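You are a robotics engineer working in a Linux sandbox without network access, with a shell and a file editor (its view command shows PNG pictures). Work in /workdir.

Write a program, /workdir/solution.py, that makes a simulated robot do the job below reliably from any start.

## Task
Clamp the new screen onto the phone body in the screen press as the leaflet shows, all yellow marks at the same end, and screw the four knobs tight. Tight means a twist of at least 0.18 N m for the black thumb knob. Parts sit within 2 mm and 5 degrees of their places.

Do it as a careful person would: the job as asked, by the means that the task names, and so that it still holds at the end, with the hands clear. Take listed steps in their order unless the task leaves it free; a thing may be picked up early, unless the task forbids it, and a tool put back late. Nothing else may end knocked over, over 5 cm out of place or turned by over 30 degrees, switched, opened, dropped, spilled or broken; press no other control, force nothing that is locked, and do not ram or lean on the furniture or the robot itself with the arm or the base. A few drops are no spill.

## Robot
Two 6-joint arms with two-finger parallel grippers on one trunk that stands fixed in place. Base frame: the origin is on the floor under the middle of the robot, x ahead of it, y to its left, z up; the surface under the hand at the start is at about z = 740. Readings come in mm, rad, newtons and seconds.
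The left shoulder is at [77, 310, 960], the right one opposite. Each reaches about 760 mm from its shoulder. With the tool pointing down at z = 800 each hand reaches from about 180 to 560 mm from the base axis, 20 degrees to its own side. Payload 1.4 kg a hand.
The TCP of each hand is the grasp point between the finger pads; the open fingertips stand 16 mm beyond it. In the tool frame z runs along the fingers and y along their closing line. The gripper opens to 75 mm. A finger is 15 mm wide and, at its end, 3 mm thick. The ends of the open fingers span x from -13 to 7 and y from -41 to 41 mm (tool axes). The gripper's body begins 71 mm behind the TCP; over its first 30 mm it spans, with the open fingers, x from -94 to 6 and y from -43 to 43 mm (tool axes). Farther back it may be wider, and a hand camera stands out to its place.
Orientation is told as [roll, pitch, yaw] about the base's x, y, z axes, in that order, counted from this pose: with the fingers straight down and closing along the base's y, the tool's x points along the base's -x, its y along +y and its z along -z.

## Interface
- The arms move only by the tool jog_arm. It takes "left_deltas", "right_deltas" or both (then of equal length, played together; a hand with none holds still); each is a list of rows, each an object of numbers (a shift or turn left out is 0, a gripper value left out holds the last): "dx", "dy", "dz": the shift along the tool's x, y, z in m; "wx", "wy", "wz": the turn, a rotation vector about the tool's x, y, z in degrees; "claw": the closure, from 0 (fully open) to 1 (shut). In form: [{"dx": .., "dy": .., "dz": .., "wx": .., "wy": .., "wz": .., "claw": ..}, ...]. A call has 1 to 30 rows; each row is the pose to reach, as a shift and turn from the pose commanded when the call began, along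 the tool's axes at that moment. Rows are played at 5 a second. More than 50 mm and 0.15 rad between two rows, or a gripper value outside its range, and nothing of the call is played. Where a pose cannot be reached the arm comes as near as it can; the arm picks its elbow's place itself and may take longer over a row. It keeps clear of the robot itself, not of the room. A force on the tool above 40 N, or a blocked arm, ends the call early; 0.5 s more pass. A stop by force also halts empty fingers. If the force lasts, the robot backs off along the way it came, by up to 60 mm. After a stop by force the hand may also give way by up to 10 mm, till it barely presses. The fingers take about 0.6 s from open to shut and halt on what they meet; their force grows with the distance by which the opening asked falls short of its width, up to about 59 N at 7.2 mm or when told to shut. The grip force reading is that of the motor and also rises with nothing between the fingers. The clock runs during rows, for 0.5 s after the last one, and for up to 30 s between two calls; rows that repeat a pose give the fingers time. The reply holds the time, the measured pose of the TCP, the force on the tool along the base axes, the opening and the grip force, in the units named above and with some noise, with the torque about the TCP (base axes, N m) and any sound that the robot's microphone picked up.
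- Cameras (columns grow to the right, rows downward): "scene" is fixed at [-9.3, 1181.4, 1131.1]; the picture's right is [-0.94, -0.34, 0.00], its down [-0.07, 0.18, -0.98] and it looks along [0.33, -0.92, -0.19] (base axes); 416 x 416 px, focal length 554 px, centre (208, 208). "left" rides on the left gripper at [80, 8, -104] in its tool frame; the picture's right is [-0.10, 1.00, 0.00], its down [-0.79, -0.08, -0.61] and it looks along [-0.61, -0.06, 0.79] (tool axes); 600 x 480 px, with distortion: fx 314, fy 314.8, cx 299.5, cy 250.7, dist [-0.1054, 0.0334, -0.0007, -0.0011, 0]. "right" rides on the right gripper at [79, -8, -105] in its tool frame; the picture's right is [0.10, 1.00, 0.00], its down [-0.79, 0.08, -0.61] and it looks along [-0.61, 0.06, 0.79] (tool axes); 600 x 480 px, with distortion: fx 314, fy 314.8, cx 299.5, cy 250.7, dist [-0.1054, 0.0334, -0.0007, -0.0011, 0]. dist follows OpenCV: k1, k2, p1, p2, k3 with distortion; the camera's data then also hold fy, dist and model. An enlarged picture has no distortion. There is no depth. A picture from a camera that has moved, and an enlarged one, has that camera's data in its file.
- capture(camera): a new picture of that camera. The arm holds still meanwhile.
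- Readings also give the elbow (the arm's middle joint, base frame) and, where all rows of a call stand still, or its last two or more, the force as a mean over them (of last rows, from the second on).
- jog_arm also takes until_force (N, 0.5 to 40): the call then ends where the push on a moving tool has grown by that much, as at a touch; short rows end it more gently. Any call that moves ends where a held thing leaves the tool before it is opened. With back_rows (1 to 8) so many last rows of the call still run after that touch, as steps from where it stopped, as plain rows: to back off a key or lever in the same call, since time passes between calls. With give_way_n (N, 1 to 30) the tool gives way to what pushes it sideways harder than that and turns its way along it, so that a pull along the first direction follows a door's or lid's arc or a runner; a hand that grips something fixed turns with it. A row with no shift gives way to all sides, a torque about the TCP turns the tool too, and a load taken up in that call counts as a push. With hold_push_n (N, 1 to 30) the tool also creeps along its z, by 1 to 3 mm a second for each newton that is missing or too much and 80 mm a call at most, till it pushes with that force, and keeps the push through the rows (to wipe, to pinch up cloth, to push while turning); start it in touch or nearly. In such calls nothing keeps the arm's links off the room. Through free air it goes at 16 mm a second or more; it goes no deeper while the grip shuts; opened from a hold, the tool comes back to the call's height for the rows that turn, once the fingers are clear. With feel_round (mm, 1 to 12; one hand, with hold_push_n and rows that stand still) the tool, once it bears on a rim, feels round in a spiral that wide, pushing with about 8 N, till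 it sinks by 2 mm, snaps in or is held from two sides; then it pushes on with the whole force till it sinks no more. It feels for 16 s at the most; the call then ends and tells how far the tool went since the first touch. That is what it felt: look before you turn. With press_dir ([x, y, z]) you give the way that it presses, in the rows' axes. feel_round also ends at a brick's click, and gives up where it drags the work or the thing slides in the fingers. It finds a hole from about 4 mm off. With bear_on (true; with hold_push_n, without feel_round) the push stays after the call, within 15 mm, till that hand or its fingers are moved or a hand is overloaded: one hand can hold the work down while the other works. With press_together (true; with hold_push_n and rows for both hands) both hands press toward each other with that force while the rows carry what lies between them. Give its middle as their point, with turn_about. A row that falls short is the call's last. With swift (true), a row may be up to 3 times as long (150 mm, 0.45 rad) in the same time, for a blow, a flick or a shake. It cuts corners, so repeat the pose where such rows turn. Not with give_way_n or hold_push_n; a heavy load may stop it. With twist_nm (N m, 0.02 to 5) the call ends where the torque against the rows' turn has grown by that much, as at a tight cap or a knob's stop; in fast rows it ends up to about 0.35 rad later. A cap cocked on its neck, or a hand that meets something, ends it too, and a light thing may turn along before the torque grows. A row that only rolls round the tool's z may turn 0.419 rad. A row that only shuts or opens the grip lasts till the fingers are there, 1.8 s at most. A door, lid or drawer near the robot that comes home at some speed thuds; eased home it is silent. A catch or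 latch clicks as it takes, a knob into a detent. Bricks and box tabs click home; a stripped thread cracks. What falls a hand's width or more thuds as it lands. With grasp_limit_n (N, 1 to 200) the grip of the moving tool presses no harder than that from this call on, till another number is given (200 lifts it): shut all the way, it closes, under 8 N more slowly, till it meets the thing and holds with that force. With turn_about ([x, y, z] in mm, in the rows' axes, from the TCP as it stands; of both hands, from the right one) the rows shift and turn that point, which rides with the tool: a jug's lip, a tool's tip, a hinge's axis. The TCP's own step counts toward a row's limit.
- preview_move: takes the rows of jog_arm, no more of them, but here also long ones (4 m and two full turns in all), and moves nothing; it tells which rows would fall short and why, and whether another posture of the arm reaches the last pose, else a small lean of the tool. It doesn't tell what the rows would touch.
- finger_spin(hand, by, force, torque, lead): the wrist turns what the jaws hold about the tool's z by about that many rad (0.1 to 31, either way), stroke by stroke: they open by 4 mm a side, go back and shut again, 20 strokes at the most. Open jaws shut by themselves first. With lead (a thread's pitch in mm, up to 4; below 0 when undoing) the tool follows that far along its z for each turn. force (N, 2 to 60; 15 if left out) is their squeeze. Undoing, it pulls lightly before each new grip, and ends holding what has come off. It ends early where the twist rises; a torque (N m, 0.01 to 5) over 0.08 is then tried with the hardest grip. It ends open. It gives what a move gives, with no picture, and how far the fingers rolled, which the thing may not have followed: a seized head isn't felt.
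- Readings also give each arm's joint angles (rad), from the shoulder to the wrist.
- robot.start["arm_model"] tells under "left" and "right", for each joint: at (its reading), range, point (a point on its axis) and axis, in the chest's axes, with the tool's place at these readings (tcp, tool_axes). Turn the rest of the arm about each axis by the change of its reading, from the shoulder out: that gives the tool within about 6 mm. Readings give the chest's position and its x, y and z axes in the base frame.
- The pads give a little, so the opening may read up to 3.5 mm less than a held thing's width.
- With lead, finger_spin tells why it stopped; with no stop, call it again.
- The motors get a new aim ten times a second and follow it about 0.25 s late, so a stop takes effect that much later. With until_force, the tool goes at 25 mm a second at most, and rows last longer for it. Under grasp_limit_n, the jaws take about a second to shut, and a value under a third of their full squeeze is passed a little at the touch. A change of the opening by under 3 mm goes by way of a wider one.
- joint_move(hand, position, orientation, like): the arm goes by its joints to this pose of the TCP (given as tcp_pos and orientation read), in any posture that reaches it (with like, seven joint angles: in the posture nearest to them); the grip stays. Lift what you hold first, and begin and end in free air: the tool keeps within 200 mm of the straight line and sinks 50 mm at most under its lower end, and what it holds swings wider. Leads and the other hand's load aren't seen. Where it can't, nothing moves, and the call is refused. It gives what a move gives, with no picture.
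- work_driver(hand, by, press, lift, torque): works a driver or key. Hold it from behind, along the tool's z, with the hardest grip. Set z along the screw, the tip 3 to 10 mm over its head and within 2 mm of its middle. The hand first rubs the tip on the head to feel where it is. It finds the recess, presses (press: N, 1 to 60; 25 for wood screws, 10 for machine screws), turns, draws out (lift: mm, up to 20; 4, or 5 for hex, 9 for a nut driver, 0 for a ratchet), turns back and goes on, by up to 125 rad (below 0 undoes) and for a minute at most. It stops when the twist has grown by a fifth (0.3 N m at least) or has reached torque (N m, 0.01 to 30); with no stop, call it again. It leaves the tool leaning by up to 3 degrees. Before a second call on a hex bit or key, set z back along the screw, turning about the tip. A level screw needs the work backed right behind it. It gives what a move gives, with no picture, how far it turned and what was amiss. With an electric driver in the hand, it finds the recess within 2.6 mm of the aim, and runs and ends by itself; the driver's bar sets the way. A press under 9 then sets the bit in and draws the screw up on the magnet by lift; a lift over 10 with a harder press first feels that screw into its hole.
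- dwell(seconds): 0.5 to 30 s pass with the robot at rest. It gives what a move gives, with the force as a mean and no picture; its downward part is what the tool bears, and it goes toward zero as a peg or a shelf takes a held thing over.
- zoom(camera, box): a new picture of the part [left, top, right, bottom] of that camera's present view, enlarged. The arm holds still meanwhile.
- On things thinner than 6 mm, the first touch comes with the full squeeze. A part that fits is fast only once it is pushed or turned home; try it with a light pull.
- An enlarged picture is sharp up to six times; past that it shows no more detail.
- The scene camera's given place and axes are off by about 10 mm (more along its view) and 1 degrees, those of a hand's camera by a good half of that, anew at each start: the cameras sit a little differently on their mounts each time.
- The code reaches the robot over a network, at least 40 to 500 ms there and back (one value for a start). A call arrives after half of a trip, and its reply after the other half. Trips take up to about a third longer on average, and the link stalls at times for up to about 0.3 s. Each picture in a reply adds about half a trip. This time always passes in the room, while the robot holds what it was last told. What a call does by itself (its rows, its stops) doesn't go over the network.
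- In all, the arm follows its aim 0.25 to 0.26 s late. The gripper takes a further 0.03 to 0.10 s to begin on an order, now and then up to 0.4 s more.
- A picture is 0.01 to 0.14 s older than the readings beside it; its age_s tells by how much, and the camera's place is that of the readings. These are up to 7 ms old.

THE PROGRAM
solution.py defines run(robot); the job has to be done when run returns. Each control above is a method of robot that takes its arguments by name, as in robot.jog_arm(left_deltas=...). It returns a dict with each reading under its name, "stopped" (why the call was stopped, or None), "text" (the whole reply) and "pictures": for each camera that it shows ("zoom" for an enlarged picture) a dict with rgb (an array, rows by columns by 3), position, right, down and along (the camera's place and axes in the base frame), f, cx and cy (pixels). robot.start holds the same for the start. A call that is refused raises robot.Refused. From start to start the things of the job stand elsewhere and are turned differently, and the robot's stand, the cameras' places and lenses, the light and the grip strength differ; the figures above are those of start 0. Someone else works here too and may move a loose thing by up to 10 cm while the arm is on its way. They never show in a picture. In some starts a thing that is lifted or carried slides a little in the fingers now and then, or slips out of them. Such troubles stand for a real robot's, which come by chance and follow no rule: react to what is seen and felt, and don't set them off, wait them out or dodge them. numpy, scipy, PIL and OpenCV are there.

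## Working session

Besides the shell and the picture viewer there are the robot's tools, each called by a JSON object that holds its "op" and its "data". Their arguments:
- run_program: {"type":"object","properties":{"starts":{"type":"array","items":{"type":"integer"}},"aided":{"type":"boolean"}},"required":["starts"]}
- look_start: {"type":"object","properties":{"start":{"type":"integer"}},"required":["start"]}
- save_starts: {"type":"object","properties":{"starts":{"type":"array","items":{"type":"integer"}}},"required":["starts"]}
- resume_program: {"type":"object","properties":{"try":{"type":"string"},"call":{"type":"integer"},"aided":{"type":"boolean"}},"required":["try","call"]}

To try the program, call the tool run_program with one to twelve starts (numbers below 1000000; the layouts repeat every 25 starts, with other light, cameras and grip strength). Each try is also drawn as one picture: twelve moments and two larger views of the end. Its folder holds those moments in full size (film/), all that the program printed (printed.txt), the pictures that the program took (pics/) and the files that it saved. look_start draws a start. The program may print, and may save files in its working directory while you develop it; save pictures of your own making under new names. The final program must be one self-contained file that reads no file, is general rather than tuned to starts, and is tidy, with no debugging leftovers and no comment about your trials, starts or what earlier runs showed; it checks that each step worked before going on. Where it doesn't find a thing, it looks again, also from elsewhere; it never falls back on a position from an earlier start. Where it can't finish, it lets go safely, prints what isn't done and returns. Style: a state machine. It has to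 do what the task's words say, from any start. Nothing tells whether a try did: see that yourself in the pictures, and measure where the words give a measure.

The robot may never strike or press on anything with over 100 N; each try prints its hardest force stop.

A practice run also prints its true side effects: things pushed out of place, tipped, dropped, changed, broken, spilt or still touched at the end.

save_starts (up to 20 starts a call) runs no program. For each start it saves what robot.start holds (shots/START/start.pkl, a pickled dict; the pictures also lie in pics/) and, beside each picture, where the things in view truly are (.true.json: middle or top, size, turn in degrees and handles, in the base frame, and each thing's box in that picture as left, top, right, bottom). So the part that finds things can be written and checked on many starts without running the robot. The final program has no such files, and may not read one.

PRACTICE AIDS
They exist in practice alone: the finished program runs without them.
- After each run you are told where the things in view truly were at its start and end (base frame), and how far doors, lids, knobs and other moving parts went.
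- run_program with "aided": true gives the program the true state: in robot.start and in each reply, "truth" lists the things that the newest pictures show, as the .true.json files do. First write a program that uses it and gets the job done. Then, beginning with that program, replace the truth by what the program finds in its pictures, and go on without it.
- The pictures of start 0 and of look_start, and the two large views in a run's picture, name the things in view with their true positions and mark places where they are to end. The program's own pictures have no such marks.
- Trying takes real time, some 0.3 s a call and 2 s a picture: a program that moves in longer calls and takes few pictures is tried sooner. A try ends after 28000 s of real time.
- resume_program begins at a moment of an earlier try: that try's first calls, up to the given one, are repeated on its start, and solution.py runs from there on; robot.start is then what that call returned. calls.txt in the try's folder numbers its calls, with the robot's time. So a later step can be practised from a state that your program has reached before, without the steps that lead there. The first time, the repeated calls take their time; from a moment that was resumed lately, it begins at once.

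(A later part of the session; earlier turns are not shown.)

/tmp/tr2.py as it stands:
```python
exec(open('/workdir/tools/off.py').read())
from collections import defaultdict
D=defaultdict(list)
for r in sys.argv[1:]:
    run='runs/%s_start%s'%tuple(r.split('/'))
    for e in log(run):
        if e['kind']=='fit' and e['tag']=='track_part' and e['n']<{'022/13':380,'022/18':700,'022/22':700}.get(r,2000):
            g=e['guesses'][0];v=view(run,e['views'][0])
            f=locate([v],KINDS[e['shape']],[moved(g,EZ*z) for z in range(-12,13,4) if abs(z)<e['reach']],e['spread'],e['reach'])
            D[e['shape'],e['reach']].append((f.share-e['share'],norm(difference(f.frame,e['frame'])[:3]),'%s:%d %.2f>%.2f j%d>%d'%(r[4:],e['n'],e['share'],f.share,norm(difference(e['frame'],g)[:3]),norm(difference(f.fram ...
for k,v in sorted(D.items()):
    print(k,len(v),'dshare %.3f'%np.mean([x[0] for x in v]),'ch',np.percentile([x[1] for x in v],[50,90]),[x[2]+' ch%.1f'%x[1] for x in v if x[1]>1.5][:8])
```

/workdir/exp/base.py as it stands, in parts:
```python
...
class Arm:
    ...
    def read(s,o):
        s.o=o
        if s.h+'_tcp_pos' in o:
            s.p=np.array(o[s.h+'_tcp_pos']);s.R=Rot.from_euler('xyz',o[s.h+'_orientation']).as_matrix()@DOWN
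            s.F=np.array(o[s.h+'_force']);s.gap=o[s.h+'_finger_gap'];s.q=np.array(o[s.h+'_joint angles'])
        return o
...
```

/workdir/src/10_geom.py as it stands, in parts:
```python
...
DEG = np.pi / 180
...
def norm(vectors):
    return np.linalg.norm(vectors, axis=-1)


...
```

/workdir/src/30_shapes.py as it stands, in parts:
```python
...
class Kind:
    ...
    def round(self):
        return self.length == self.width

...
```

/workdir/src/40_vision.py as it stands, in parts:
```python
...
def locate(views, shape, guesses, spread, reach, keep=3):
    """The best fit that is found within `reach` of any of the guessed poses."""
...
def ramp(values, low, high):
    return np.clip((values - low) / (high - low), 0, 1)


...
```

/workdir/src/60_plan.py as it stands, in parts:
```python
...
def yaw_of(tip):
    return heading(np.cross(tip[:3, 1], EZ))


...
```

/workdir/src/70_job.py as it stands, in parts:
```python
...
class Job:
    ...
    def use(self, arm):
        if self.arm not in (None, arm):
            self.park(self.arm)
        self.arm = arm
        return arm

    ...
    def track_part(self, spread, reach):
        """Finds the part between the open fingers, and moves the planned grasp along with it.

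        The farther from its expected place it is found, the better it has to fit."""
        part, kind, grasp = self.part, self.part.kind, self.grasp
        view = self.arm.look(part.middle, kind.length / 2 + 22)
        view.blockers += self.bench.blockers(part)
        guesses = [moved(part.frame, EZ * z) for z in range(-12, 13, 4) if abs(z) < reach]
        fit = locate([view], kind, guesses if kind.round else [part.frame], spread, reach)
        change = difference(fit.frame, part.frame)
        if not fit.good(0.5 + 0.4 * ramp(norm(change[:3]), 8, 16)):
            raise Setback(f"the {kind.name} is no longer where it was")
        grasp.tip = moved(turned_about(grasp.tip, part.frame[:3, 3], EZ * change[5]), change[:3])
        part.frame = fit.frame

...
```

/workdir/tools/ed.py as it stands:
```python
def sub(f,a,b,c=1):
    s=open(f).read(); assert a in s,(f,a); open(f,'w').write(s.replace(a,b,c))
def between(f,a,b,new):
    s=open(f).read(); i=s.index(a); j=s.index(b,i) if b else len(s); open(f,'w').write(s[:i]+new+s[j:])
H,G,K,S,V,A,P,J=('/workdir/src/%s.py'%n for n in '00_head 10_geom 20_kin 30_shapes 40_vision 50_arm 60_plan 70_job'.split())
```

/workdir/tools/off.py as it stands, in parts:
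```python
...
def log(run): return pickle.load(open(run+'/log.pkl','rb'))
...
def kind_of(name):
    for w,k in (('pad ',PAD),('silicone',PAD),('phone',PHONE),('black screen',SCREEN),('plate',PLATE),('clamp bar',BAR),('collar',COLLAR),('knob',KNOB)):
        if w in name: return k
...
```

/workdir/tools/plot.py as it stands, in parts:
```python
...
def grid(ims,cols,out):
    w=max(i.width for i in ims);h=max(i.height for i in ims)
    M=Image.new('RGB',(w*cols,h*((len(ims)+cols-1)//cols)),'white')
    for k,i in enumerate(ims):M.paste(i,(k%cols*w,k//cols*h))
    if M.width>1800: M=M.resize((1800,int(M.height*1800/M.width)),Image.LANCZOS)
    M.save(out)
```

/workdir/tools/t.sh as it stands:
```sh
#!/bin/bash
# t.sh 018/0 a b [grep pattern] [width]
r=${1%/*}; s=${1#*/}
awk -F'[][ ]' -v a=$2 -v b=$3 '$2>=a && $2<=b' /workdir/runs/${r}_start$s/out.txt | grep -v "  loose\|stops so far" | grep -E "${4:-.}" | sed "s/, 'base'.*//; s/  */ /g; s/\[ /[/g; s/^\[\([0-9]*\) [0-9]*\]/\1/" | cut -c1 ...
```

```bash
cd /workdir && sed -i "s/,e\['spread'\],e\['reach'\])$/,e['spread'],e['reach'],12)/" /tmp/tr2.py && time python3 /tmp/tr2.py 022/22 022/20 022/7 022/9 022/17 022/1 022/12 022/21 022/24 022/15 022/18 | cut -c1-420
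cat > /tmp/far.py <<'E'
import glob,re
for f in sorted(glob.glob('/workdir/runs/02[12]_start*/out.txt')+glob.glob('/workdir/runs/018_start*/out.txt')):
    L=open(f).read().split('\n')[:4000]
    for i,l in enumerate(L):
        m=re.search(r'PICK (collar|knob) \[ *([-\d.]+) +([-\d.]+)',l)
        if m and float(m[3])<-110 and 'left' in L[i+1] and 'None' not in L[i+1]:
            j=i+1;td=0;d=None;sb=''
            while j<len(L) and not re.search(r'\] (CHOOSE|RECOVER|RUN_DOWN|VERIFY)',L[j]):
                td+='REL touch_down' in L[j]
                if d is None and 'track_part' in L[j]: d=L[j].split(' d ')[1][:19]
                if 'SETBACK' in L[j]: sb=L[j][-30:]
                j+=1
            print(f[14:25],m[1][:3],m[2],m[3],re.search(r'yaw \S+ lean \S+',L[i+1])[0],d,'touches',td,sb)
E
python3 /tmp/far.py | head -40
```

```text
('clamp bar', 6) 26 dshare 0.002 ch [0.   0.16] []
('clamp bar', 14) 24 dshare 0.026 ch [0.06 0.54] ['20:350 0.67>0.99 j3>2 ch1.7', '18:238 0.81>1.00 j9>7 ch8.1']
('collar', 6) 51 dshare 0.002 ch [0.1  0.13] []
('collar', 14) 66 dshare 0.002 ch [0.06 0.13] ['22:300 0.12>0.07 j15>16 ch23.7', '9:328 0.01>0.14 j15>25 ch15.9', '18:637 0.60>0.64 j6>16 ch18.2']
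('knob', 6) 51 dshare 0.009 ch [0.2  0.41] ['22:599 0.68>0.72 j4>7 ch2.4', '22:609 0.72>0.79 j3>6 ch4.0', '22:639 0.74>0.77 j3>3 ch5.5']
('knob', 14) 51 dshare 0.067 ch [ 0.31 10.43] ['22:561 0.65>0.99 j16>13 ch10.4', '22:589 0.57>0.99 j22>13 ch19.9', '22:624 0.66>0.99 j28>13 ch29.2', '22:663 0.45>0.99 j15>13 ch15.8', '22:677 0.59>1.00 j20>13 ch16.3', '1:530 0.27>0.38 j24>21 ch14.4', '12:588 0.81>0.87 j3>2 ch1.5', '12:733 0.92>0.89 j3>1 ch3.0']
('phone body', 6) 15 dshare 0.018 ch [0.   0.05] ['18:110 0.68>0.92 j2>1 ch2.0']
('phone body', 14) 13 dshare 0.000 ch [0.   0.02] []
('press plate', 6) 11 dshare 0.012 ch [0.   0.05] []
('press plate', 14) 22 dshare 0.032 ch [0.01 2.74] ['7:239 0.62>0.85 j10>7 ch3.7', '1:162 0.67>0.81 j4>5 ch3.4', '21:182 0.77>0.82 j4>5 ch2.7', '18:164 0.70>0.82 j4>5 ch2.6']
('red pad', 6) 11 dshare 0.012 ch [0. 0.] ['17:83 0.68>0.82 j3>0 ch2.8']
('red pad', 14) 11 dshare 0.002 ch [0.   0.06] []
('screen', 6) 19 dshare 0.010 ch [0.07 0.59] ['17:175 0.88>0.96 j0>1 ch2.0', '1:139 0.85>0.85 j1>3 ch2.8']
('screen', 14) 20 dshare 0.026 ch [0.   3.86] ['20:192 0.62>0.77 j5>5 ch4.8', '20:214 0.54>0.60 j5>8 ch5.2', '7:172 0.61>0.83 j8>5 ch3.8', '17:172 0.89>0.96 j3>4 ch1.6']
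018_start0/ col 339.5 -232.6 yaw -60 lean 36 [-1.6 -1.1  5.1 -0. touches 2 
018_start0/ kno 395.7 -148.6 yaw -60 lean 27 [-0.5 -1.7  1.  -0. touches 1 
018_start10 kno 379.8 -122.2 yaw -60 lean 18 [ 6.  -2.8  5.  -0. touches 1 
018_start11 col 402.6 -159. yaw -60 lean 30 [-3.9  0.2  6.7 -0. touches 10 SERT the collar does not go in
018_start14 col 389.5 -190.2 yaw -90 lean 36 [ 0.6 -2.1  8.  -0. touches 1 
018_start2/ col 355.2 -229.9 yaw -60 lean 36 [-0.8 -1.1  7.8 -0. touches 2 
018_start5/ col 338.1 -206.9 yaw -60 lean 30 [ 4.1 -1.2  5.4 -0. touches 1 
018_start5/ kno 427.9 -137.5 yaw -45 lean 30 [ 4.7 -0.3  5.  -0. touches 1 
021_start11 col 335.2 -194.6 yaw -60 lean 30 [-3.6  0.4  8.5 -0. touches 1 
021_start11 col 403. -158.6 yaw -60 lean 30 [-3.3 -0.8  7.9 -0. touches 1 
021_start2/ col 356.6 -229.7 yaw -60 lean 36 [-1.8 -2.2  8.8 -0. touches 2 
021_start2/ kno 350.2 -160.5 yaw -60 lean 21 [-2.2 -1.4  4.8 -0. touches 2 
021_start2/ kno 401.7 -114.5 yaw -163 lean -9 [ -5.1  -3.1   5.8  touches 0 PICK the place is out of reach
022_start1/ col 487.2 -133.5 yaw -45 lean 36 [ 2.2 -1.1  6.9 -0. touches 1 
022_start1/ kno 339.4 -175.7 yaw -60 lean 24 [ 4.  -3.6  4.3 -0. touches 1 
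022_start12 col 325.7 -205.5 yaw -60 lean 30 [ 0.9 -2.2  7.7 -0. touches 1 
022_start13 col 331. -196.6 yaw -60 lean 30 [-3.4 -0.2  8.8 -1. touches 1 
022_start15 col 306.5 -189. yaw -60 lean 24 [ 0.7 -2.7  5.8 -0. touches 1 
022_start15 kno 412.1 -129.2 yaw -15 lean 27 [ 2.6  2.   3.1 -0. touches 1 
022_start17 col 305.5 -111.9 yaw -60 lean 36 [ 2.1 -4.3  6.7 -0. touches 1 
022_start17 kno 474.6 -196.6 yaw -45 lean 39 [ 4.6 -3.1  8.3 -2. touches 1 
022_start17 kno 356.8 -116.5 yaw -60 lean 39 [ 1.8 -3.1  4.9 -2. touches 1 
022_start18 col 423.2 -177.6 yaw -30 lean 36 [-3.2  0.   9.6 -0. touches 1 
022_start20 col 452.9 -210.9 yaw -45 lean 39 [ 4.3 -0.1  8.5 -0. touches 1 
022_start20 col 452.6 -161.7 yaw -45 lean 36 [ 3.9 -0.1  7.1 -0. touches 2 
022_start20 kno 374.7 -150.1 yaw -60 lean 24 [ 3.  -1.1  4.8 -0. touches 1 
022_start21 kno 449.9 -117.2 yaw -45 lean 30 [ 4.5 -1.1  4.4 -0. touches 1 
022_start21 kno 419.1 -193.7 yaw -60 lean 39 [ 5.9 -0.4  6.  -2. touches 1 
022_start22 col 397.2 -115.3 yaw 0 lean 36 [ 2.4 -1.9  9.1 -0. touches 1 
022_start22 kno 431.8 -236.7 yaw -60 lean 42 [ 10.2 -10.1   8.4  touches 0 o not get down beside the knob
022_start22 kno 432.3 -236.8 yaw -75 lean 42 [  8.7 -20.1   4.4  touches 0 o not get down beside the knob
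022_start22 kno 432.9 -237.9 yaw -75 lean 42 [ 10.9 -26.7   1.1  touches 0 o not get down beside the knob
022_start22 kno 432.8 -237.9 yaw -75 lean 42 [  8.1 -12.7   3.5  touches 0 knob is no longer where it was
022_start22 kno 432.1 -236.9 yaw -45 lean 42 [ 15.3 -12.6   6.5  touches 0 the knob is not in the fingers
022_start24 col 480.1 -150.1 yaw -45 lean 39 [-2.1 -2.9  6.1 -0. touches 1 
022_start24 kno 395.8 -152. yaw -60 lean 27 [-2.9  0.   6.6 -0. touches 2 
022_start7/ col 318. -227.2 yaw -60 lean 33 [ 1.8 -4.8  8.  -0. touches 1 
022_start7/ kno 456.3 -146.6 yaw -45 lean 36 [ 1.7 -0.5  6.5 -1. touches 1 
real	1m39.994s
user	1m39.319s
sys	0m0.706s
```

```bash
cd /workdir && cat > /tmp/e3.py <<'E'
exec(open('tools/ed.py').read())
sub(J,"locate([view], kind, guesses if kind.round else [part.frame], spread, reach)","locate([view], kind, guesses, spread, reach, keep=12)")
sub(J,"ramp(norm(change[:3]), 8, 16)","ramp(norm(change[:2]), 7, 15)")
E
python3 /tmp/e3.py; grep -h SETBACK runs/022_start{20,7,9,17,1,12,21,24,15}/out.txt | cut -d' ' -f4- | sort | uniq -c | sort -rn | cut -c1-150; grep -n "not between" runs/022_start15/out.txt; n=$(grep -n "not between" runs/022_start15/out.txt | head -1 | cut -d: -f1); sed -n "$((n-12)),$((n+3))p" runs/022_start15/out.txt | cut -c1-170
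```

```text
      3 TIGHTEN the knob is not between the fingers
      2 PICK the collar is no longer where it was
      1 VERIFY the clamp bar does not sit in its place
      1 PICK the screen is not in the fingers
      1 PICK the left arm stopped: stopped in row 9 (left hand): the held thing left the tool; the commanded pose is now the measured one
      1 PICK the knob is no longer where it was
      1 PICK the fingers do not get down beside the screen
      1 PICK the fingers do not get down beside the phone body
      1 PICK the collar is not in the fingers
      1 MEASURE the right arm stopped: stopped in row 14 (right hand): the arm was blocked; the commanded pose is now the measured one
      1 INSERT the left arm stopped: stopped in row 9 (left hand): the held thing left the tool; the commanded pose is now the measured one
      1 INSERT the left arm stopped: stopped in row 8 (left hand): the held thing left the tool; the commanded pose is now the measured one
672:[894 2030] SETBACK TIGHTEN the knob is not between the fingers
696:[923 2078] SETBACK TIGHTEN the knob is not between the fingers
710:[937 2100] SETBACK TIGHTEN the knob is not between the fingers
[877 2000]     swing tip [502.8 145.5 809.1] lag [  3.  38. -15.   0.   3.  -5.] F [-1.8 -0.3  1.9] gap 42.2
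[879 2003]    TURN gap 24.1 deg 16 Tz 0.07 z 42.96 ([0.0, 0.0, 43.5], 91.0, 0, 'base', [537.0, 100.0], -90.0)
[880 2005]    TURN gap 24.1 deg 16 Tz 0.06 z 42.91 ([0.0, 0.0, 42.5], 75.0, 0, 'base', [537.0, 100.0], -90.0)
[881 2006]    TURN gap 24.1 deg 16 Tz 0.06 z 42.87 ([0.0, 0.0, 42.5], 59.0, 0, 'base', [537.0, 100.0], -90.0)
[882 2007]    TURN gap 24.1 deg 16 Tz 0.06 z 42.82 ([0.0, 0.0, 42.5], 43.0, 0, 'base', [537.0, 100.0], -90.0)
[883 2009]    TURN gap 24.1 deg 16 Tz 0.07 z 42.78 ([0.0, 0.0, 42.5], 27.0, 0, 'base', [537.0, 100.0], -90.0)
[884 2010]    TURN gap 24.1 deg 16 Tz 0.06 z 42.74 ([0.0, 0.0, 42.5], 12.0, 0, 'base', [537.0, 100.0], -90.0)
[885 2011]    TURN gap 24.1 deg 16 Tz 0.1 z 42.69 ([0.0, 0.0, 42.5], -4.0, 0, 'base', [537.0, 100.0], -90.0)
[886 2013]    TURN gap 24.1 deg 16 Tz 0.05 z 42.65 ([0.0, 0.0, 42.5], -20.0, 0, 'base', [537.0, 100.0], -90.0)
[888 2015]     set_gap tip [497.3 142.6 805. ] lag [  0.   2. -13.   3.  -0.   1.] F [ 4.9 -0.9 -0.4] gap 42.2
[890 2020]     fit sight_press press 0.78 142 at [533.3  96.2 760.5] tilt 0 d [-0.9 -3.1  1.  -0.   0.1 -0.3]
[893 2029]     swing tip [505.1  46.9 816.9] lag [ -7.  50. -31.   6.   2.  -6.] F [-0.2  0.6  1.1] gap 42.2
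[894 2030] SETBACK TIGHTEN the knob is not between the fingers
[894 2030] RECOVER knob [500.5  48.3 819.1]
[895 2031]     set_gap tip [505.4  57.9 809.7] lag [ -3.   2. -31.   8.   4.   0.] F [ 5.4 -4.1 -0.4] gap 42.5
[896 2034] INSPECT knob [500.5  48.3 819.1]
```

```bash
cd /workdir && tools/t.sh 022/15 888 960 'swing|set_gap|SETBACK|sight_press' 150; python3 - <<'E'
exec(open('/workdir/tools/off.py').read())
np.set_printoptions(precision=1)
for e in log('runs/022_start15'):
    if e['kind']=='sent' and 889<=e['n']<=896: print(e['n'],e['tag'],e['tip'][:3,3],'yaw %.0f'%(yaw_of(e['tip'])/DEG),'gap',e['gap'],e['force'])
# how far the swing onto a knob ends from where the fingers then shut, over all runs
for r in (20,7,9,17,1,12,21,24,15):
    L=[e for e in log('runs/022_start%d'%r) if e['kind']=='sent' and e['state'] in('TIGHTEN','RUN_DOWN')]
    z=np.array([e['tip'][2,3] for e in L if e['tag']=='swing'])
    y=np.array([(b['tip'][:3,3]-a['tip'][:3,3])@a['tip'][:3,1] for a,b in zip(L,L[1:]) if a['tag']=='swing'])
    print(r,len(z),'z',np.percentile(z,[0,50,90,100]),'across',np.percentile(y,[0,10,50,90,100]))
E
tools/t.sh 022/9 408 424 . 200
```

```text
888 set_gap tip [497.3 142.6 805. ] lag [0. 2. -13. 3. -0. 1.] F [4.9 -0.9 -0.4] gap 42.2
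890 fit sight_press press 0.78 142 at [533.3 96.2 760.5] tilt 0 d [-0.9 -3.1 1. -0. 0.1 -0.3]
893 swing tip [505.1 46.9 816.9] lag [-7. 50. -31. 6. 2. -6.] F [-0.2 0.6 1.1] gap 42.2
894 SETBACK TIGHTEN the knob is not between the fingers
895 set_gap tip [505.4 57.9 809.7] lag [-3. 2. -31. 8. 4. 0.] F [5.4 -4.1 -0.4] gap 42.5
898 fit sight_press press 0.89 152 at [534.9 96. 760.3] tilt 0 d [1.5 -0.2 -0.2 -0.2 0.2 0.3]
904 fit sight_press press 0.97 39 at [534.7 99.4 760. ] tilt 0 d [-0.2 3.4 -0.3 -0.2 -0.1 0.1]
907 swing tip [572.4 147.2 814.2] lag [-4. 45. -35. 4. 4. -3.] F [-3.3 2. 1.3] gap 42.2
917 set_gap tip [569.6 136.7 814.8] lag [-0. 4. -8. 9. 0. 4.] F [3.2 0.2 0. ] gap 41.8
919 fit sight_press press 0.95 58 at [533.1 95.2 762. ] tilt 0 d [-1.6 -4.2 -0.5 -0.4 -0.1 -0.6]
922 swing tip [572.6 45.6 818.3] lag [-6. 46. -30. 10. 2. -4.] F [-2.2 1.8 1.1] gap 41.8
923 SETBACK TIGHTEN the knob is not between the fingers
924 set_gap tip [574. 50.8 816.6] lag [-2. 2. -11. 3. 1. 1.] F [5.1 -4.1 0.5] gap 42.5
927 fit sight_press press 0.90 152 at [534.7 95.7 760.5] tilt 0 d [1.7 0.5 1. -0.2 0.2 0.5]
933 fit sight_press press 0.97 38 at [534.9 99.9 760.1] tilt 0 d [0.2 4.1 -0.4 -0.2 -0.1 0.1]
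936 swing tip [572.3 147.9 814.1] lag [-3. 44. -26. 3. 3. -2.] F [-3.2 0.6 1.4] gap 42.2
937 SETBACK TIGHTEN the knob is not between the fingers
938 set_gap tip [570.3 151.4 812.3] lag [-1. 2. -9. -0. -2. -0.] F [5.2 -2.5 -0.3] gap 41.8
941 fit sight_press press 0.90 156 at [534.7 96. 760.3] tilt 0 d [-0.2 -3.9 0.1 -0.2 0.2 -0.1]
947 fit sight_press press 0.97 39 at [534. 97.2 760. ] tilt 0 d [-0.7 1.3 -0.2 -0.2 -0.2 -0. ]
950 swing tip [573.7 144.2 816. ] lag [-6. 47. -34. 11. 2. -2.] F [-2. 1.9 1. ] gap 41.8
956 set_gap tip [577. 148.8 818.7] lag [-1. -0. 0. 1. 1. 0.] F [-0.3 1. 1. ] gap 42.2
958 fit sight_press press 0.93 63 at [533.5 95.2 761.8] tilt 0 d [-0.5 -2.1 -0.7 -0.3 -0. -0.1]
960 swing tip [567.5 48.7 806.5] lag [-7. 27. 1. -3. 1. -1.] F [-2. 1.6 0.7] gap 42.2
889 follow [504.8  55.2 835.8] yaw 39 gap 42.2 [-1.   0.8 -0.1]
891 follow [504.3  52.2 836.8] yaw 39 gap 42.2 [-1.9  3.3 -0.9]
892 aim [509.8  44.4 839. ] yaw 38 gap 42.2 [ 0.1  1.8 -1.5]
893 swing [505.1  46.9 816.9] yaw 38 gap 42.2 [-0.2  0.6  1.1]
894 take_knob [511.   53.1 817.4] yaw 39 gap 0.0 [-0.2  2.   2. ]
895 set_gap [505.4  57.9 809.7] yaw 39 gap 42.5 [ 5.4 -4.1 -0.4]
896 follow [501.5  61.2 842.3] yaw 39 gap 42.5 [ 0.   0.1 -0.6]
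20 35 z [802.3 806.2 808.9 809.8] across [-1.8 -0.7  0.4  1.8  2.4]
7 57 z [801.1 807.7 811.  813.9] across [-0.9  0.2  1.9  2.8  3.7]
9 30 z [792.1 798.6 802.3 810. ] across [-5.8 -4.8 -2.7 -1.   1.8]
17 37 z [796.5 800.3 803.2 808.9] across [-3.9 -2.9 -1.9  0.1  1.1]
1 36 z [797.2 802.8 806.1 807.3] across [-2.9 -2.4 -0.5  0.9  1.7]
12 30 z [795.7 800.8 802.9 804.5] across [-4.  -3.  -1.8 -0.6  0.3]
21 32 z [800.1 802.8 806.2 810.6] across [-2.2 -1.5 -0.6  0.5  1.3]
24 49 z [803.6 809.2 811.4 813.5] across [1.2 1.9 2.8 4.1 5.8]
15 55 z [801.  806.5 814.2 818.3] across [-2.3 -1.6  0.   2.4  4.2]
409 set_gap tip [572.1 126.6 797.6] lag [0. 0. -0. -0. 0. 0.] F [1. 0.6 -0.4] gap 31.1
410 VERIFY collar [575.2 124.5 804.2]
412 fit sight_press press 0.86 232 at [539.4 80.8 761.3] tilt 0 d [0.1 0.6 0.9 0.1 0.1 -0. ]
413 fit sight_seated collar 0.88 73 at [573.7 126.8 796.1] tilt 0 d [-0.5 0.3 -0.3 0. 0. -0.2]
413 fit sight_seated collar 0.90 75 at [571.7 126.9 798.8] tilt 0 d [-2.5 0.5 -1.5 0. -0.5 -0.4]
413 CHOOSE collar [575.2 124.5 804.2]
413 MEASURE collar [474.5 -424.7 744. ]
415 STOP stopped in row 14 (right hand): the arm was blocked; the commanded pose is now the measured one
415 TEXT ['the right forearm leant on something, up to 12 N', 'stopped in row 14 (right hand): the arm was blocked; the commanded pose is now the measured one']
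416 SETBACK MEASURE the right arm stopped: stopped in row 14 (right hand): the arm was blocked; the commanded pose is now the measured one
416 RECOVER collar [474.5 -424.7 744. ]
417 set_gap tip [460.3 -425. 849.7] lag [-1. -2. 3. -3. -0. 0.] F [1.6 0.2 -0.1] gap 74.7
422 CHOOSE collar [474.5 -424.7 744. ]
422 MEASURE collar [474.5 -424.7 744. ]
423 TEXT ['the right forearm leant on something, up to 11 N']
```

```bash
cd /workdir && python3 - <<'E'
exec(open('/workdir/tools/off.py').read())
np.set_printoptions(precision=2)
A=[]
for r in sorted(glob.glob('runs/018_start*')+glob.glob('runs/02[012]_start*')):
    if not os.path.exists(r+'/log.pkl'): continue
    L=log(r);S={e['n']:e for e in L if e['kind']=='sent'};k=0
    for e in L:
        if e['kind']=='call' and 'leant' in e['o'].get('text',''):
            s=S.get(e['n']) or S.get(e['n']+1);k+=1
            if k<4 and s: print(r[5:],e['n'],s['state'],s['tag'],[l for l in e['o']['text'].split('\n') if 'leant' in l][0][4:],s['angles'],s['tip'][:3,3].round())
    A+=[np.r_[e['angles'],e['side']=='left',e['command'][2],e['tag']=='aim'] for e in S.values() if e['n']<1500]
A=np.array(A)
print(np.percentile(A[:,:6],[0,0.1,1,99,99.9,100],axis=0))
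B=A[A[:,8]>0]
for lo in np.arange(.5,1.5,.1):
    m=(B[:,7]>=lo)&(B[:,7]<lo+.1)
    if m.sum(): print('%.1f'%lo,m.sum(),np.percentile((B[m,7]-B[m,2])*1e3,[1,10,50,90]).round())
E
```

```text
022_start9 415 MEASURE follow right forearm leant on something, up to 12 N [-0.4   0.94  0.92  1.33  0.16  0.71] [ 460. -425.  850.]
022_start9 423 MEASURE follow right forearm leant on something, up to 11 N [-0.41  0.97  0.86  1.34  0.18  0.82] [ 477. -428.  854.]
022_start9 425 MEASURE follow right forearm leant on something, up to 6 N [-0.3   0.52  1.63  0.67  0.14 -0.4 ] [ 443. -431.  839.]
[[-1.18 -0.37  0.4  -0.7  -0.92 -1.92]
 [-1.1  -0.09  0.5  -0.46 -0.84 -1.77]
 [-0.97  0.11  0.54 -0.15 -0.71 -1.28]
 [ 1.09  1.38  2.33  1.39  0.61  1.61]
 [ 1.14  1.44  2.57  1.46  0.75  1.74]
 [ 1.23  1.46  2.68  1.49  0.86  1.99]]
0.5 454 [-42. -26.  -9.  15.]
0.6 188 [-42. -28. -10.   9.]
0.7 112 [-26. -15.  -0.  48.]
0.8 94 [-13. -11.  -2.  36.]
0.9 251 [-41. -29.  -2.  17.]
1.0 966 [-36. -21.  -2.  17.]
1.1 445 [-31. -16.  -2.  15.]
1.2 291 [-36. -19.  -4.   8.]
1.3 150 [-23.  -9.  -2.  11.]
1.4 99 [-11.  -8.  -1.   9.]
```

```bash
cd /workdir && ls shots/9/pics runs/022_start9/film | head -30; python3 - <<'E'
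import cv2,glob,numpy as np
a=cv2.resize(cv2.imread('shots/9/pics/000_scene.png'),(800,800))
fs=sorted(glob.glob('runs/022_start9/film/*.png'));b=cv2.imread(fs[0]);print(b.shape)
b=cv2.resize(b,(int(b.shape[1]*800/b.shape[0]),800))
cv2.imwrite('/tmp/m.png',np.hstack([a,b]))
E
```

```text
runs/022_start9/film:
00_0s.png
01_59s.png
02_132s.png
03_289s.png
04_460s.png
05_706s.png
06_979s.png
07_1205s.png
08_1488s.png
09_2035s.png
10_2505s.png
11_3025s.png

shots/9/pics:
000_left.json
000_left.png
000_left.true.json
000_right.json
000_right.png
000_right.true.json
000_scene.json
000_scene.png
000_scene.true.json
(400, 640, 3)
```

View /tmp/m.png

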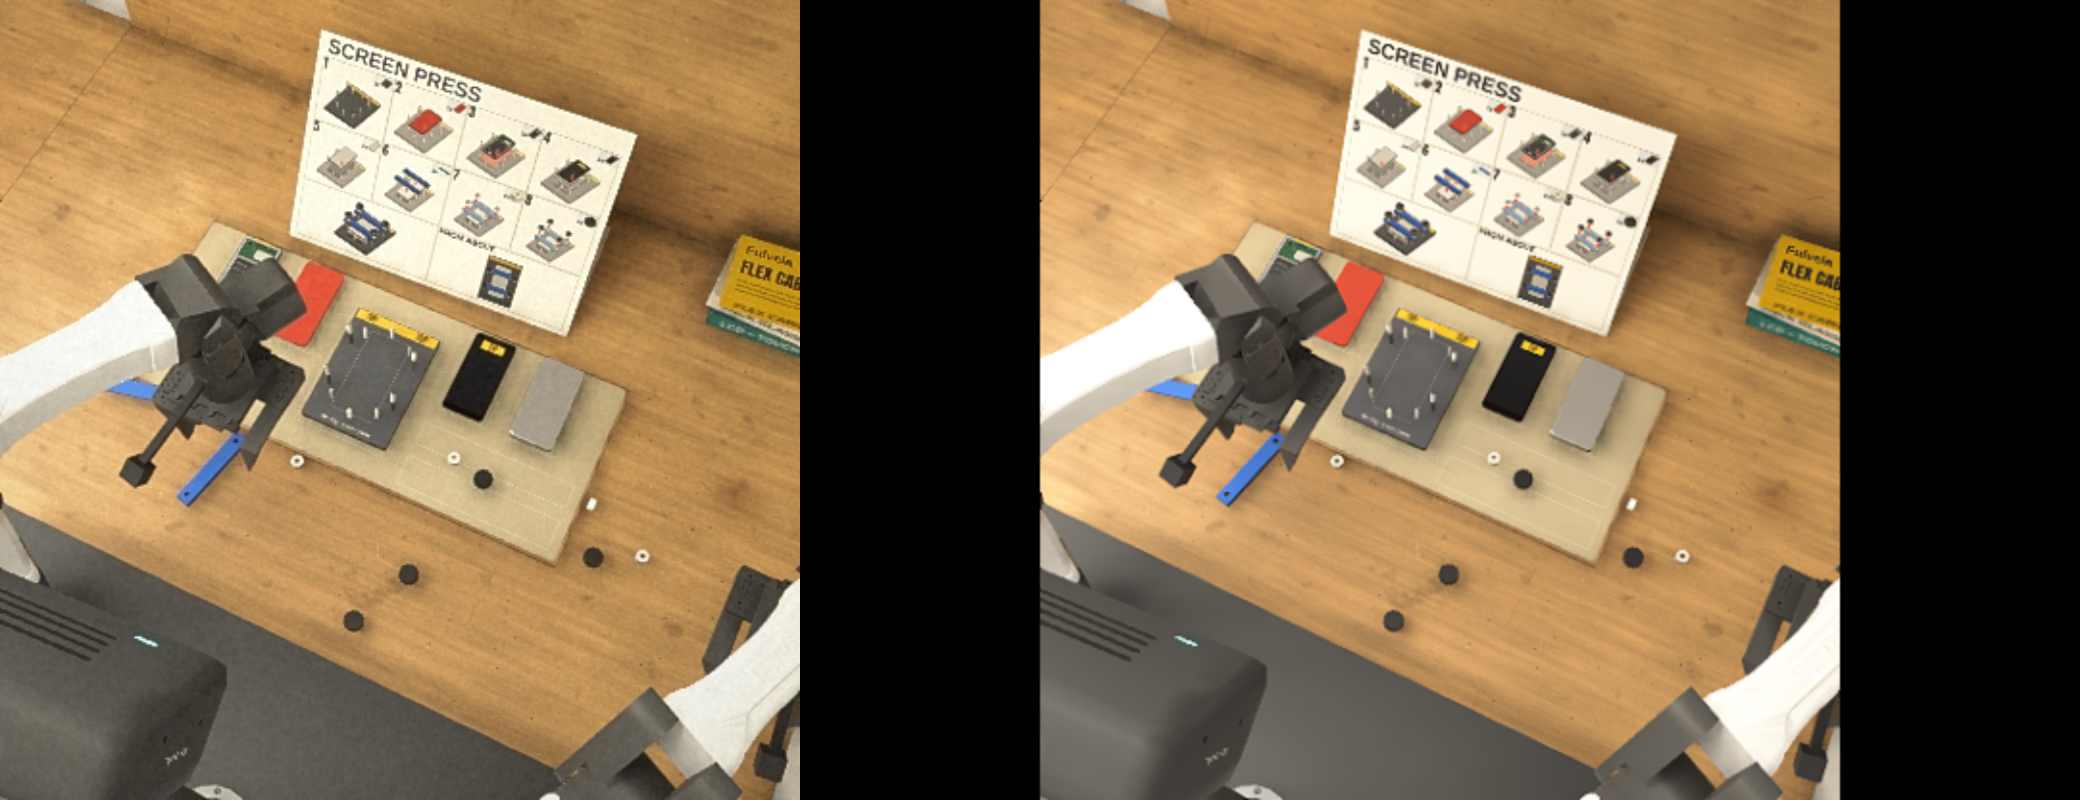

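```bash
cd /workdir && python3 - <<'E'
exec(open('/workdir/tools/off.py').read())
np.set_printoptions(precision=2)
A=[]
for r in sorted(glob.glob('runs/018_start*')+glob.glob('runs/02[012]_start*')):
    if not os.path.exists(r+'/log.pkl'): continue
    A+=[(r[5:],e['n'],e['side'],e['angles'],e['command'],e['state']) for e in log(r) if e['kind']=='sent' and e['n']<1500 and e['angles'][3]>1.2]
print(len(A))
import matplotlib
matplotlib.use('Agg');import matplotlib.pyplot as plt
f,ax=plt.subplots(1,2,figsize=(14,6))
for k,s in enumerate(('left','right')):
    Q=np.array([a[3] for a in A if a[2]==s and a[3][3]>1.28])
    Q=Q[np.argsort(Q[:,3])]
    c=ax[k].scatter(Q[:,5],Q[:,4],c=Q[:,3],cmap='jet',vmin=1.28,vmax=1.48,s=18);ax[k].set_title(s);ax[k].grid()
ax[1].plot([.71,.82],[.16,.18],'kx',ms=14);plt.colorbar(c);plt.savefig('/tmp/m.png',dpi=90)
for a in A:
    if a[0]=='022_start9' and a[1] in(415,423): print(a)
for e in log('runs/022_start9'):
    if e['kind']=='state' and e['n']==413: pass
E
```

```text
3602Traceback (most recent call last):
  File "<stdin>", line 8, in <module>
ModuleNotFoundError: No module named 'matplotlib'
```

View /tmp/m.png

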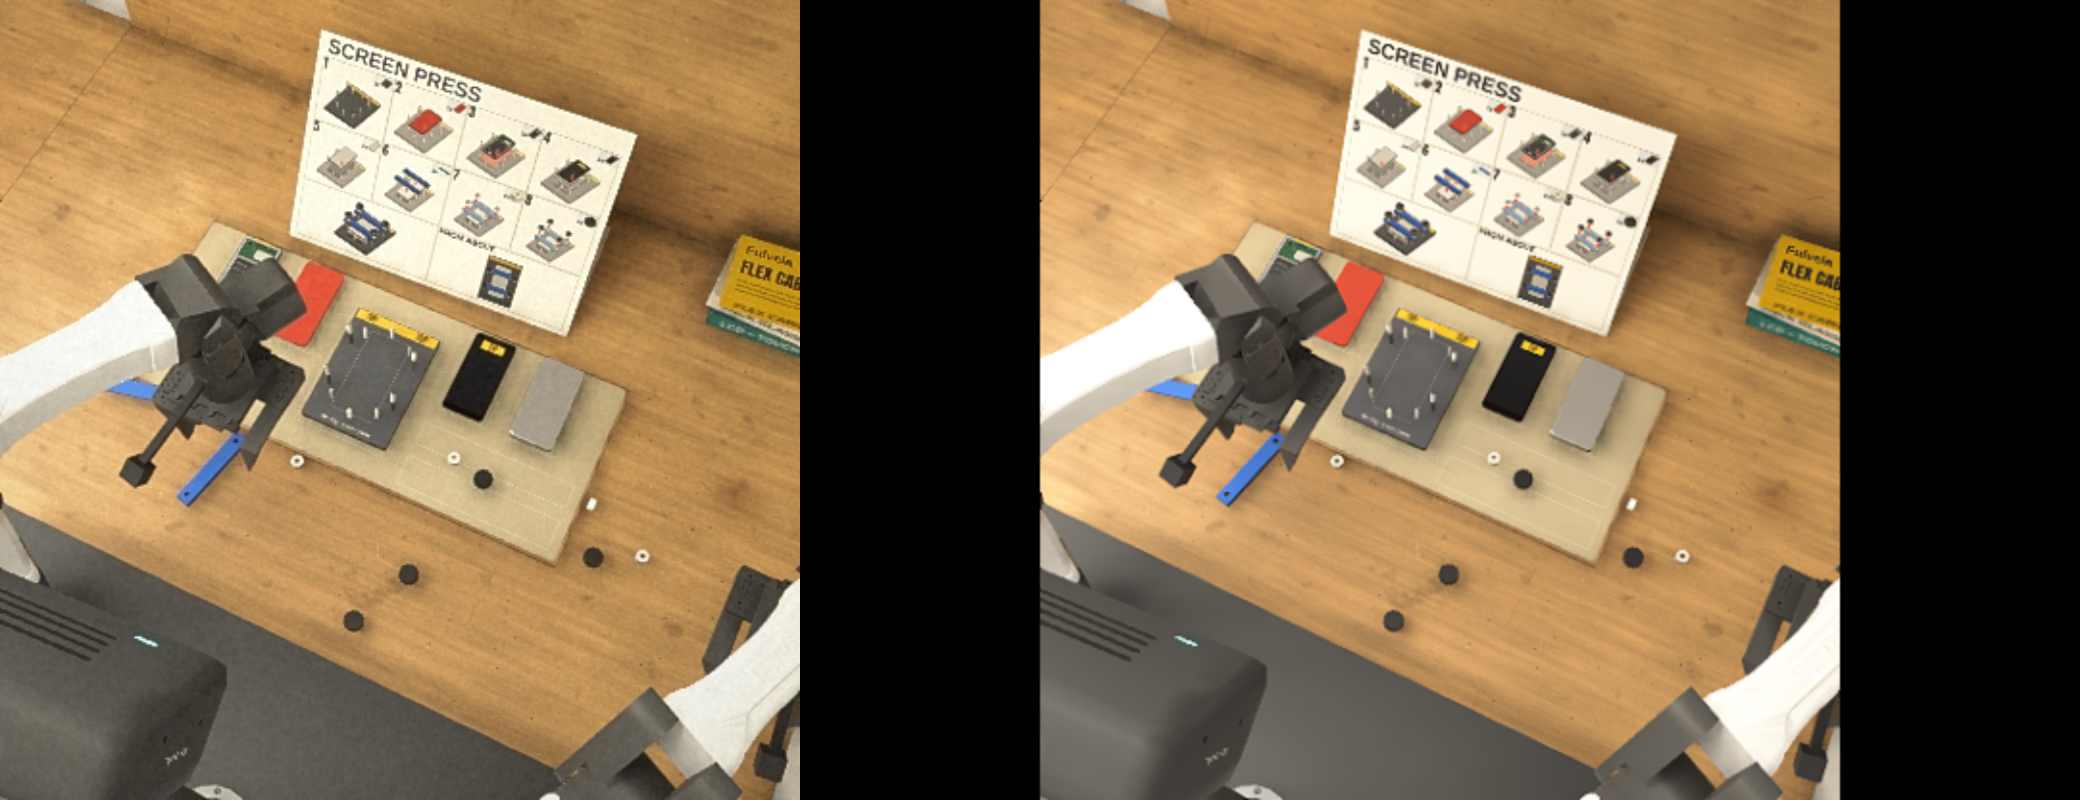

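```bash
cd /workdir && python3 - <<'E'
exec(open('/workdir/tools/off.py').read())
np.set_printoptions(precision=2)
A=[]
for r in sorted(glob.glob('runs/018_start*')+glob.glob('runs/02[012]_start*')):
    if not os.path.exists(r+'/log.pkl'): continue
    A+=[(r[5:],e['n'],e['side'],e['angles'],e['command'],e['state']) for e in log(r) if e['kind']=='sent' and e['n']<1500]
q=np.array([-0.4,0.94,0.92,1.33,0.16,0.71])
print('same wrist')
for a in sorted([a for a in A if a[3][3]>1.37],key=lambda a:norm(a[3][4:]-q[4:]))[:4]: print(a[:4])
print('same arm')
for a in sorted([a for a in A if a[2]=='right'],key=lambda a:norm(a[3][:3]-q[:3]))[:8]: print(a[:4])
print(json.load(open('shots/9/pics/000_scene.json'))['position'])
for e in log('runs/022_start9'):
    if e['kind']=='call' and e['n'] in(415,423): print({k:v for k,v in e['o'].items() if k in('right_force','right_elbow','right_joint angles')})
    if e['kind']=='sent' and e['n'] in(423,): print(e['command']-e['angles'])
print([(t['name'],t['centre']) for t in json.load(open('shots/9/pics/000_scene.true.json')) if not kind_of(t['name'])] if isinstance(json.load(open('shots/9/pics/000_scene.true.json')),list) else [(t['name'],t['centre']) for t in json.load(open('shots/9/pics/000_scene.true.json'))['things'] if not kind_of(t['name'])])
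ims=[cv2.resize(cv2.imread('shots/%d/pics/000_scene.png'%s),(360,360)) for s in range(25) if os.path.exists('shots/%d'%s)]
while len(ims)%5: ims.append(ims[0]*0)
cv2.imwrite('/tmp/m.png',np.vstack([np.hstack(ims[i:i+5]) for i in range(0,len(ims),5)]))
E
```

```text
same wrist
('021_start11', 673, 'left', array([-0.94,  0.99,  0.96,  1.43,  0.18,  0.76]))
('018_start3', 876, 'right', array([0.34, 0.96, 0.96, 1.38, 0.21, 0.77]))
('022_start1', 199, 'left', array([-0.14,  0.8 ,  1.15,  1.38,  0.19,  0.8 ]))
('018_start3', 289, 'left', array([-0.07,  0.83,  1.15,  1.4 ,  0.15,  0.8 ]))
same arm
('022_start9', 416, 'right', array([-0.4 ,  0.94,  0.92,  1.33,  0.16,  0.71]))
('022_start9', 417, 'right', array([-0.4 ,  0.95,  0.92,  1.33,  0.16,  0.71]))
('022_start9', 418, 'right', array([-0.4 ,  0.94,  0.9 ,  1.36,  0.16,  0.71]))
('022_start9', 423, 'right', array([-0.41,  0.97,  0.86,  1.34,  0.18,  0.82]))
('022_start9', 323, 'right', array([-0.27,  0.86,  1.14,  1.24,  0.23,  0.75]))
('022_start17', 426, 'right', array([-0.13,  0.89,  1.03,  1.05,  0.02, -0.01]))
('022_start9', 335, 'right', array([-0.28,  0.85,  1.18,  1.22,  0.22,  0.75]))
('018_start2', 543, 'right', array([-0.14,  0.71,  0.94,  1.36, -0.04,  0.24]))
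[-24.8, -202.6, 2074.0]
{'right_force': [6.4, -2.9, 0.7], 'right_joint angles': [-0.405, 0.949, 0.0, 0.913, 1.337, 1.408, 0.723], 'right_elbow': [276.0, -392.1, 1113.9]}
{'right_force': [-2.0, 2.3, 0.6], 'right_joint angles': [-0.407, 0.967, 0.0, 0.86, 1.337, 1.395, 0.819], 'right_elbow': [278.0, -393.9, 1109.9]}
[-0.03  0.02  0.01 -0.02 -0.    0.01]
[('screen press base', [538.0, 100.0, 779.0]), ('beige work board', [538.0, 100.0, 747.0])]
```

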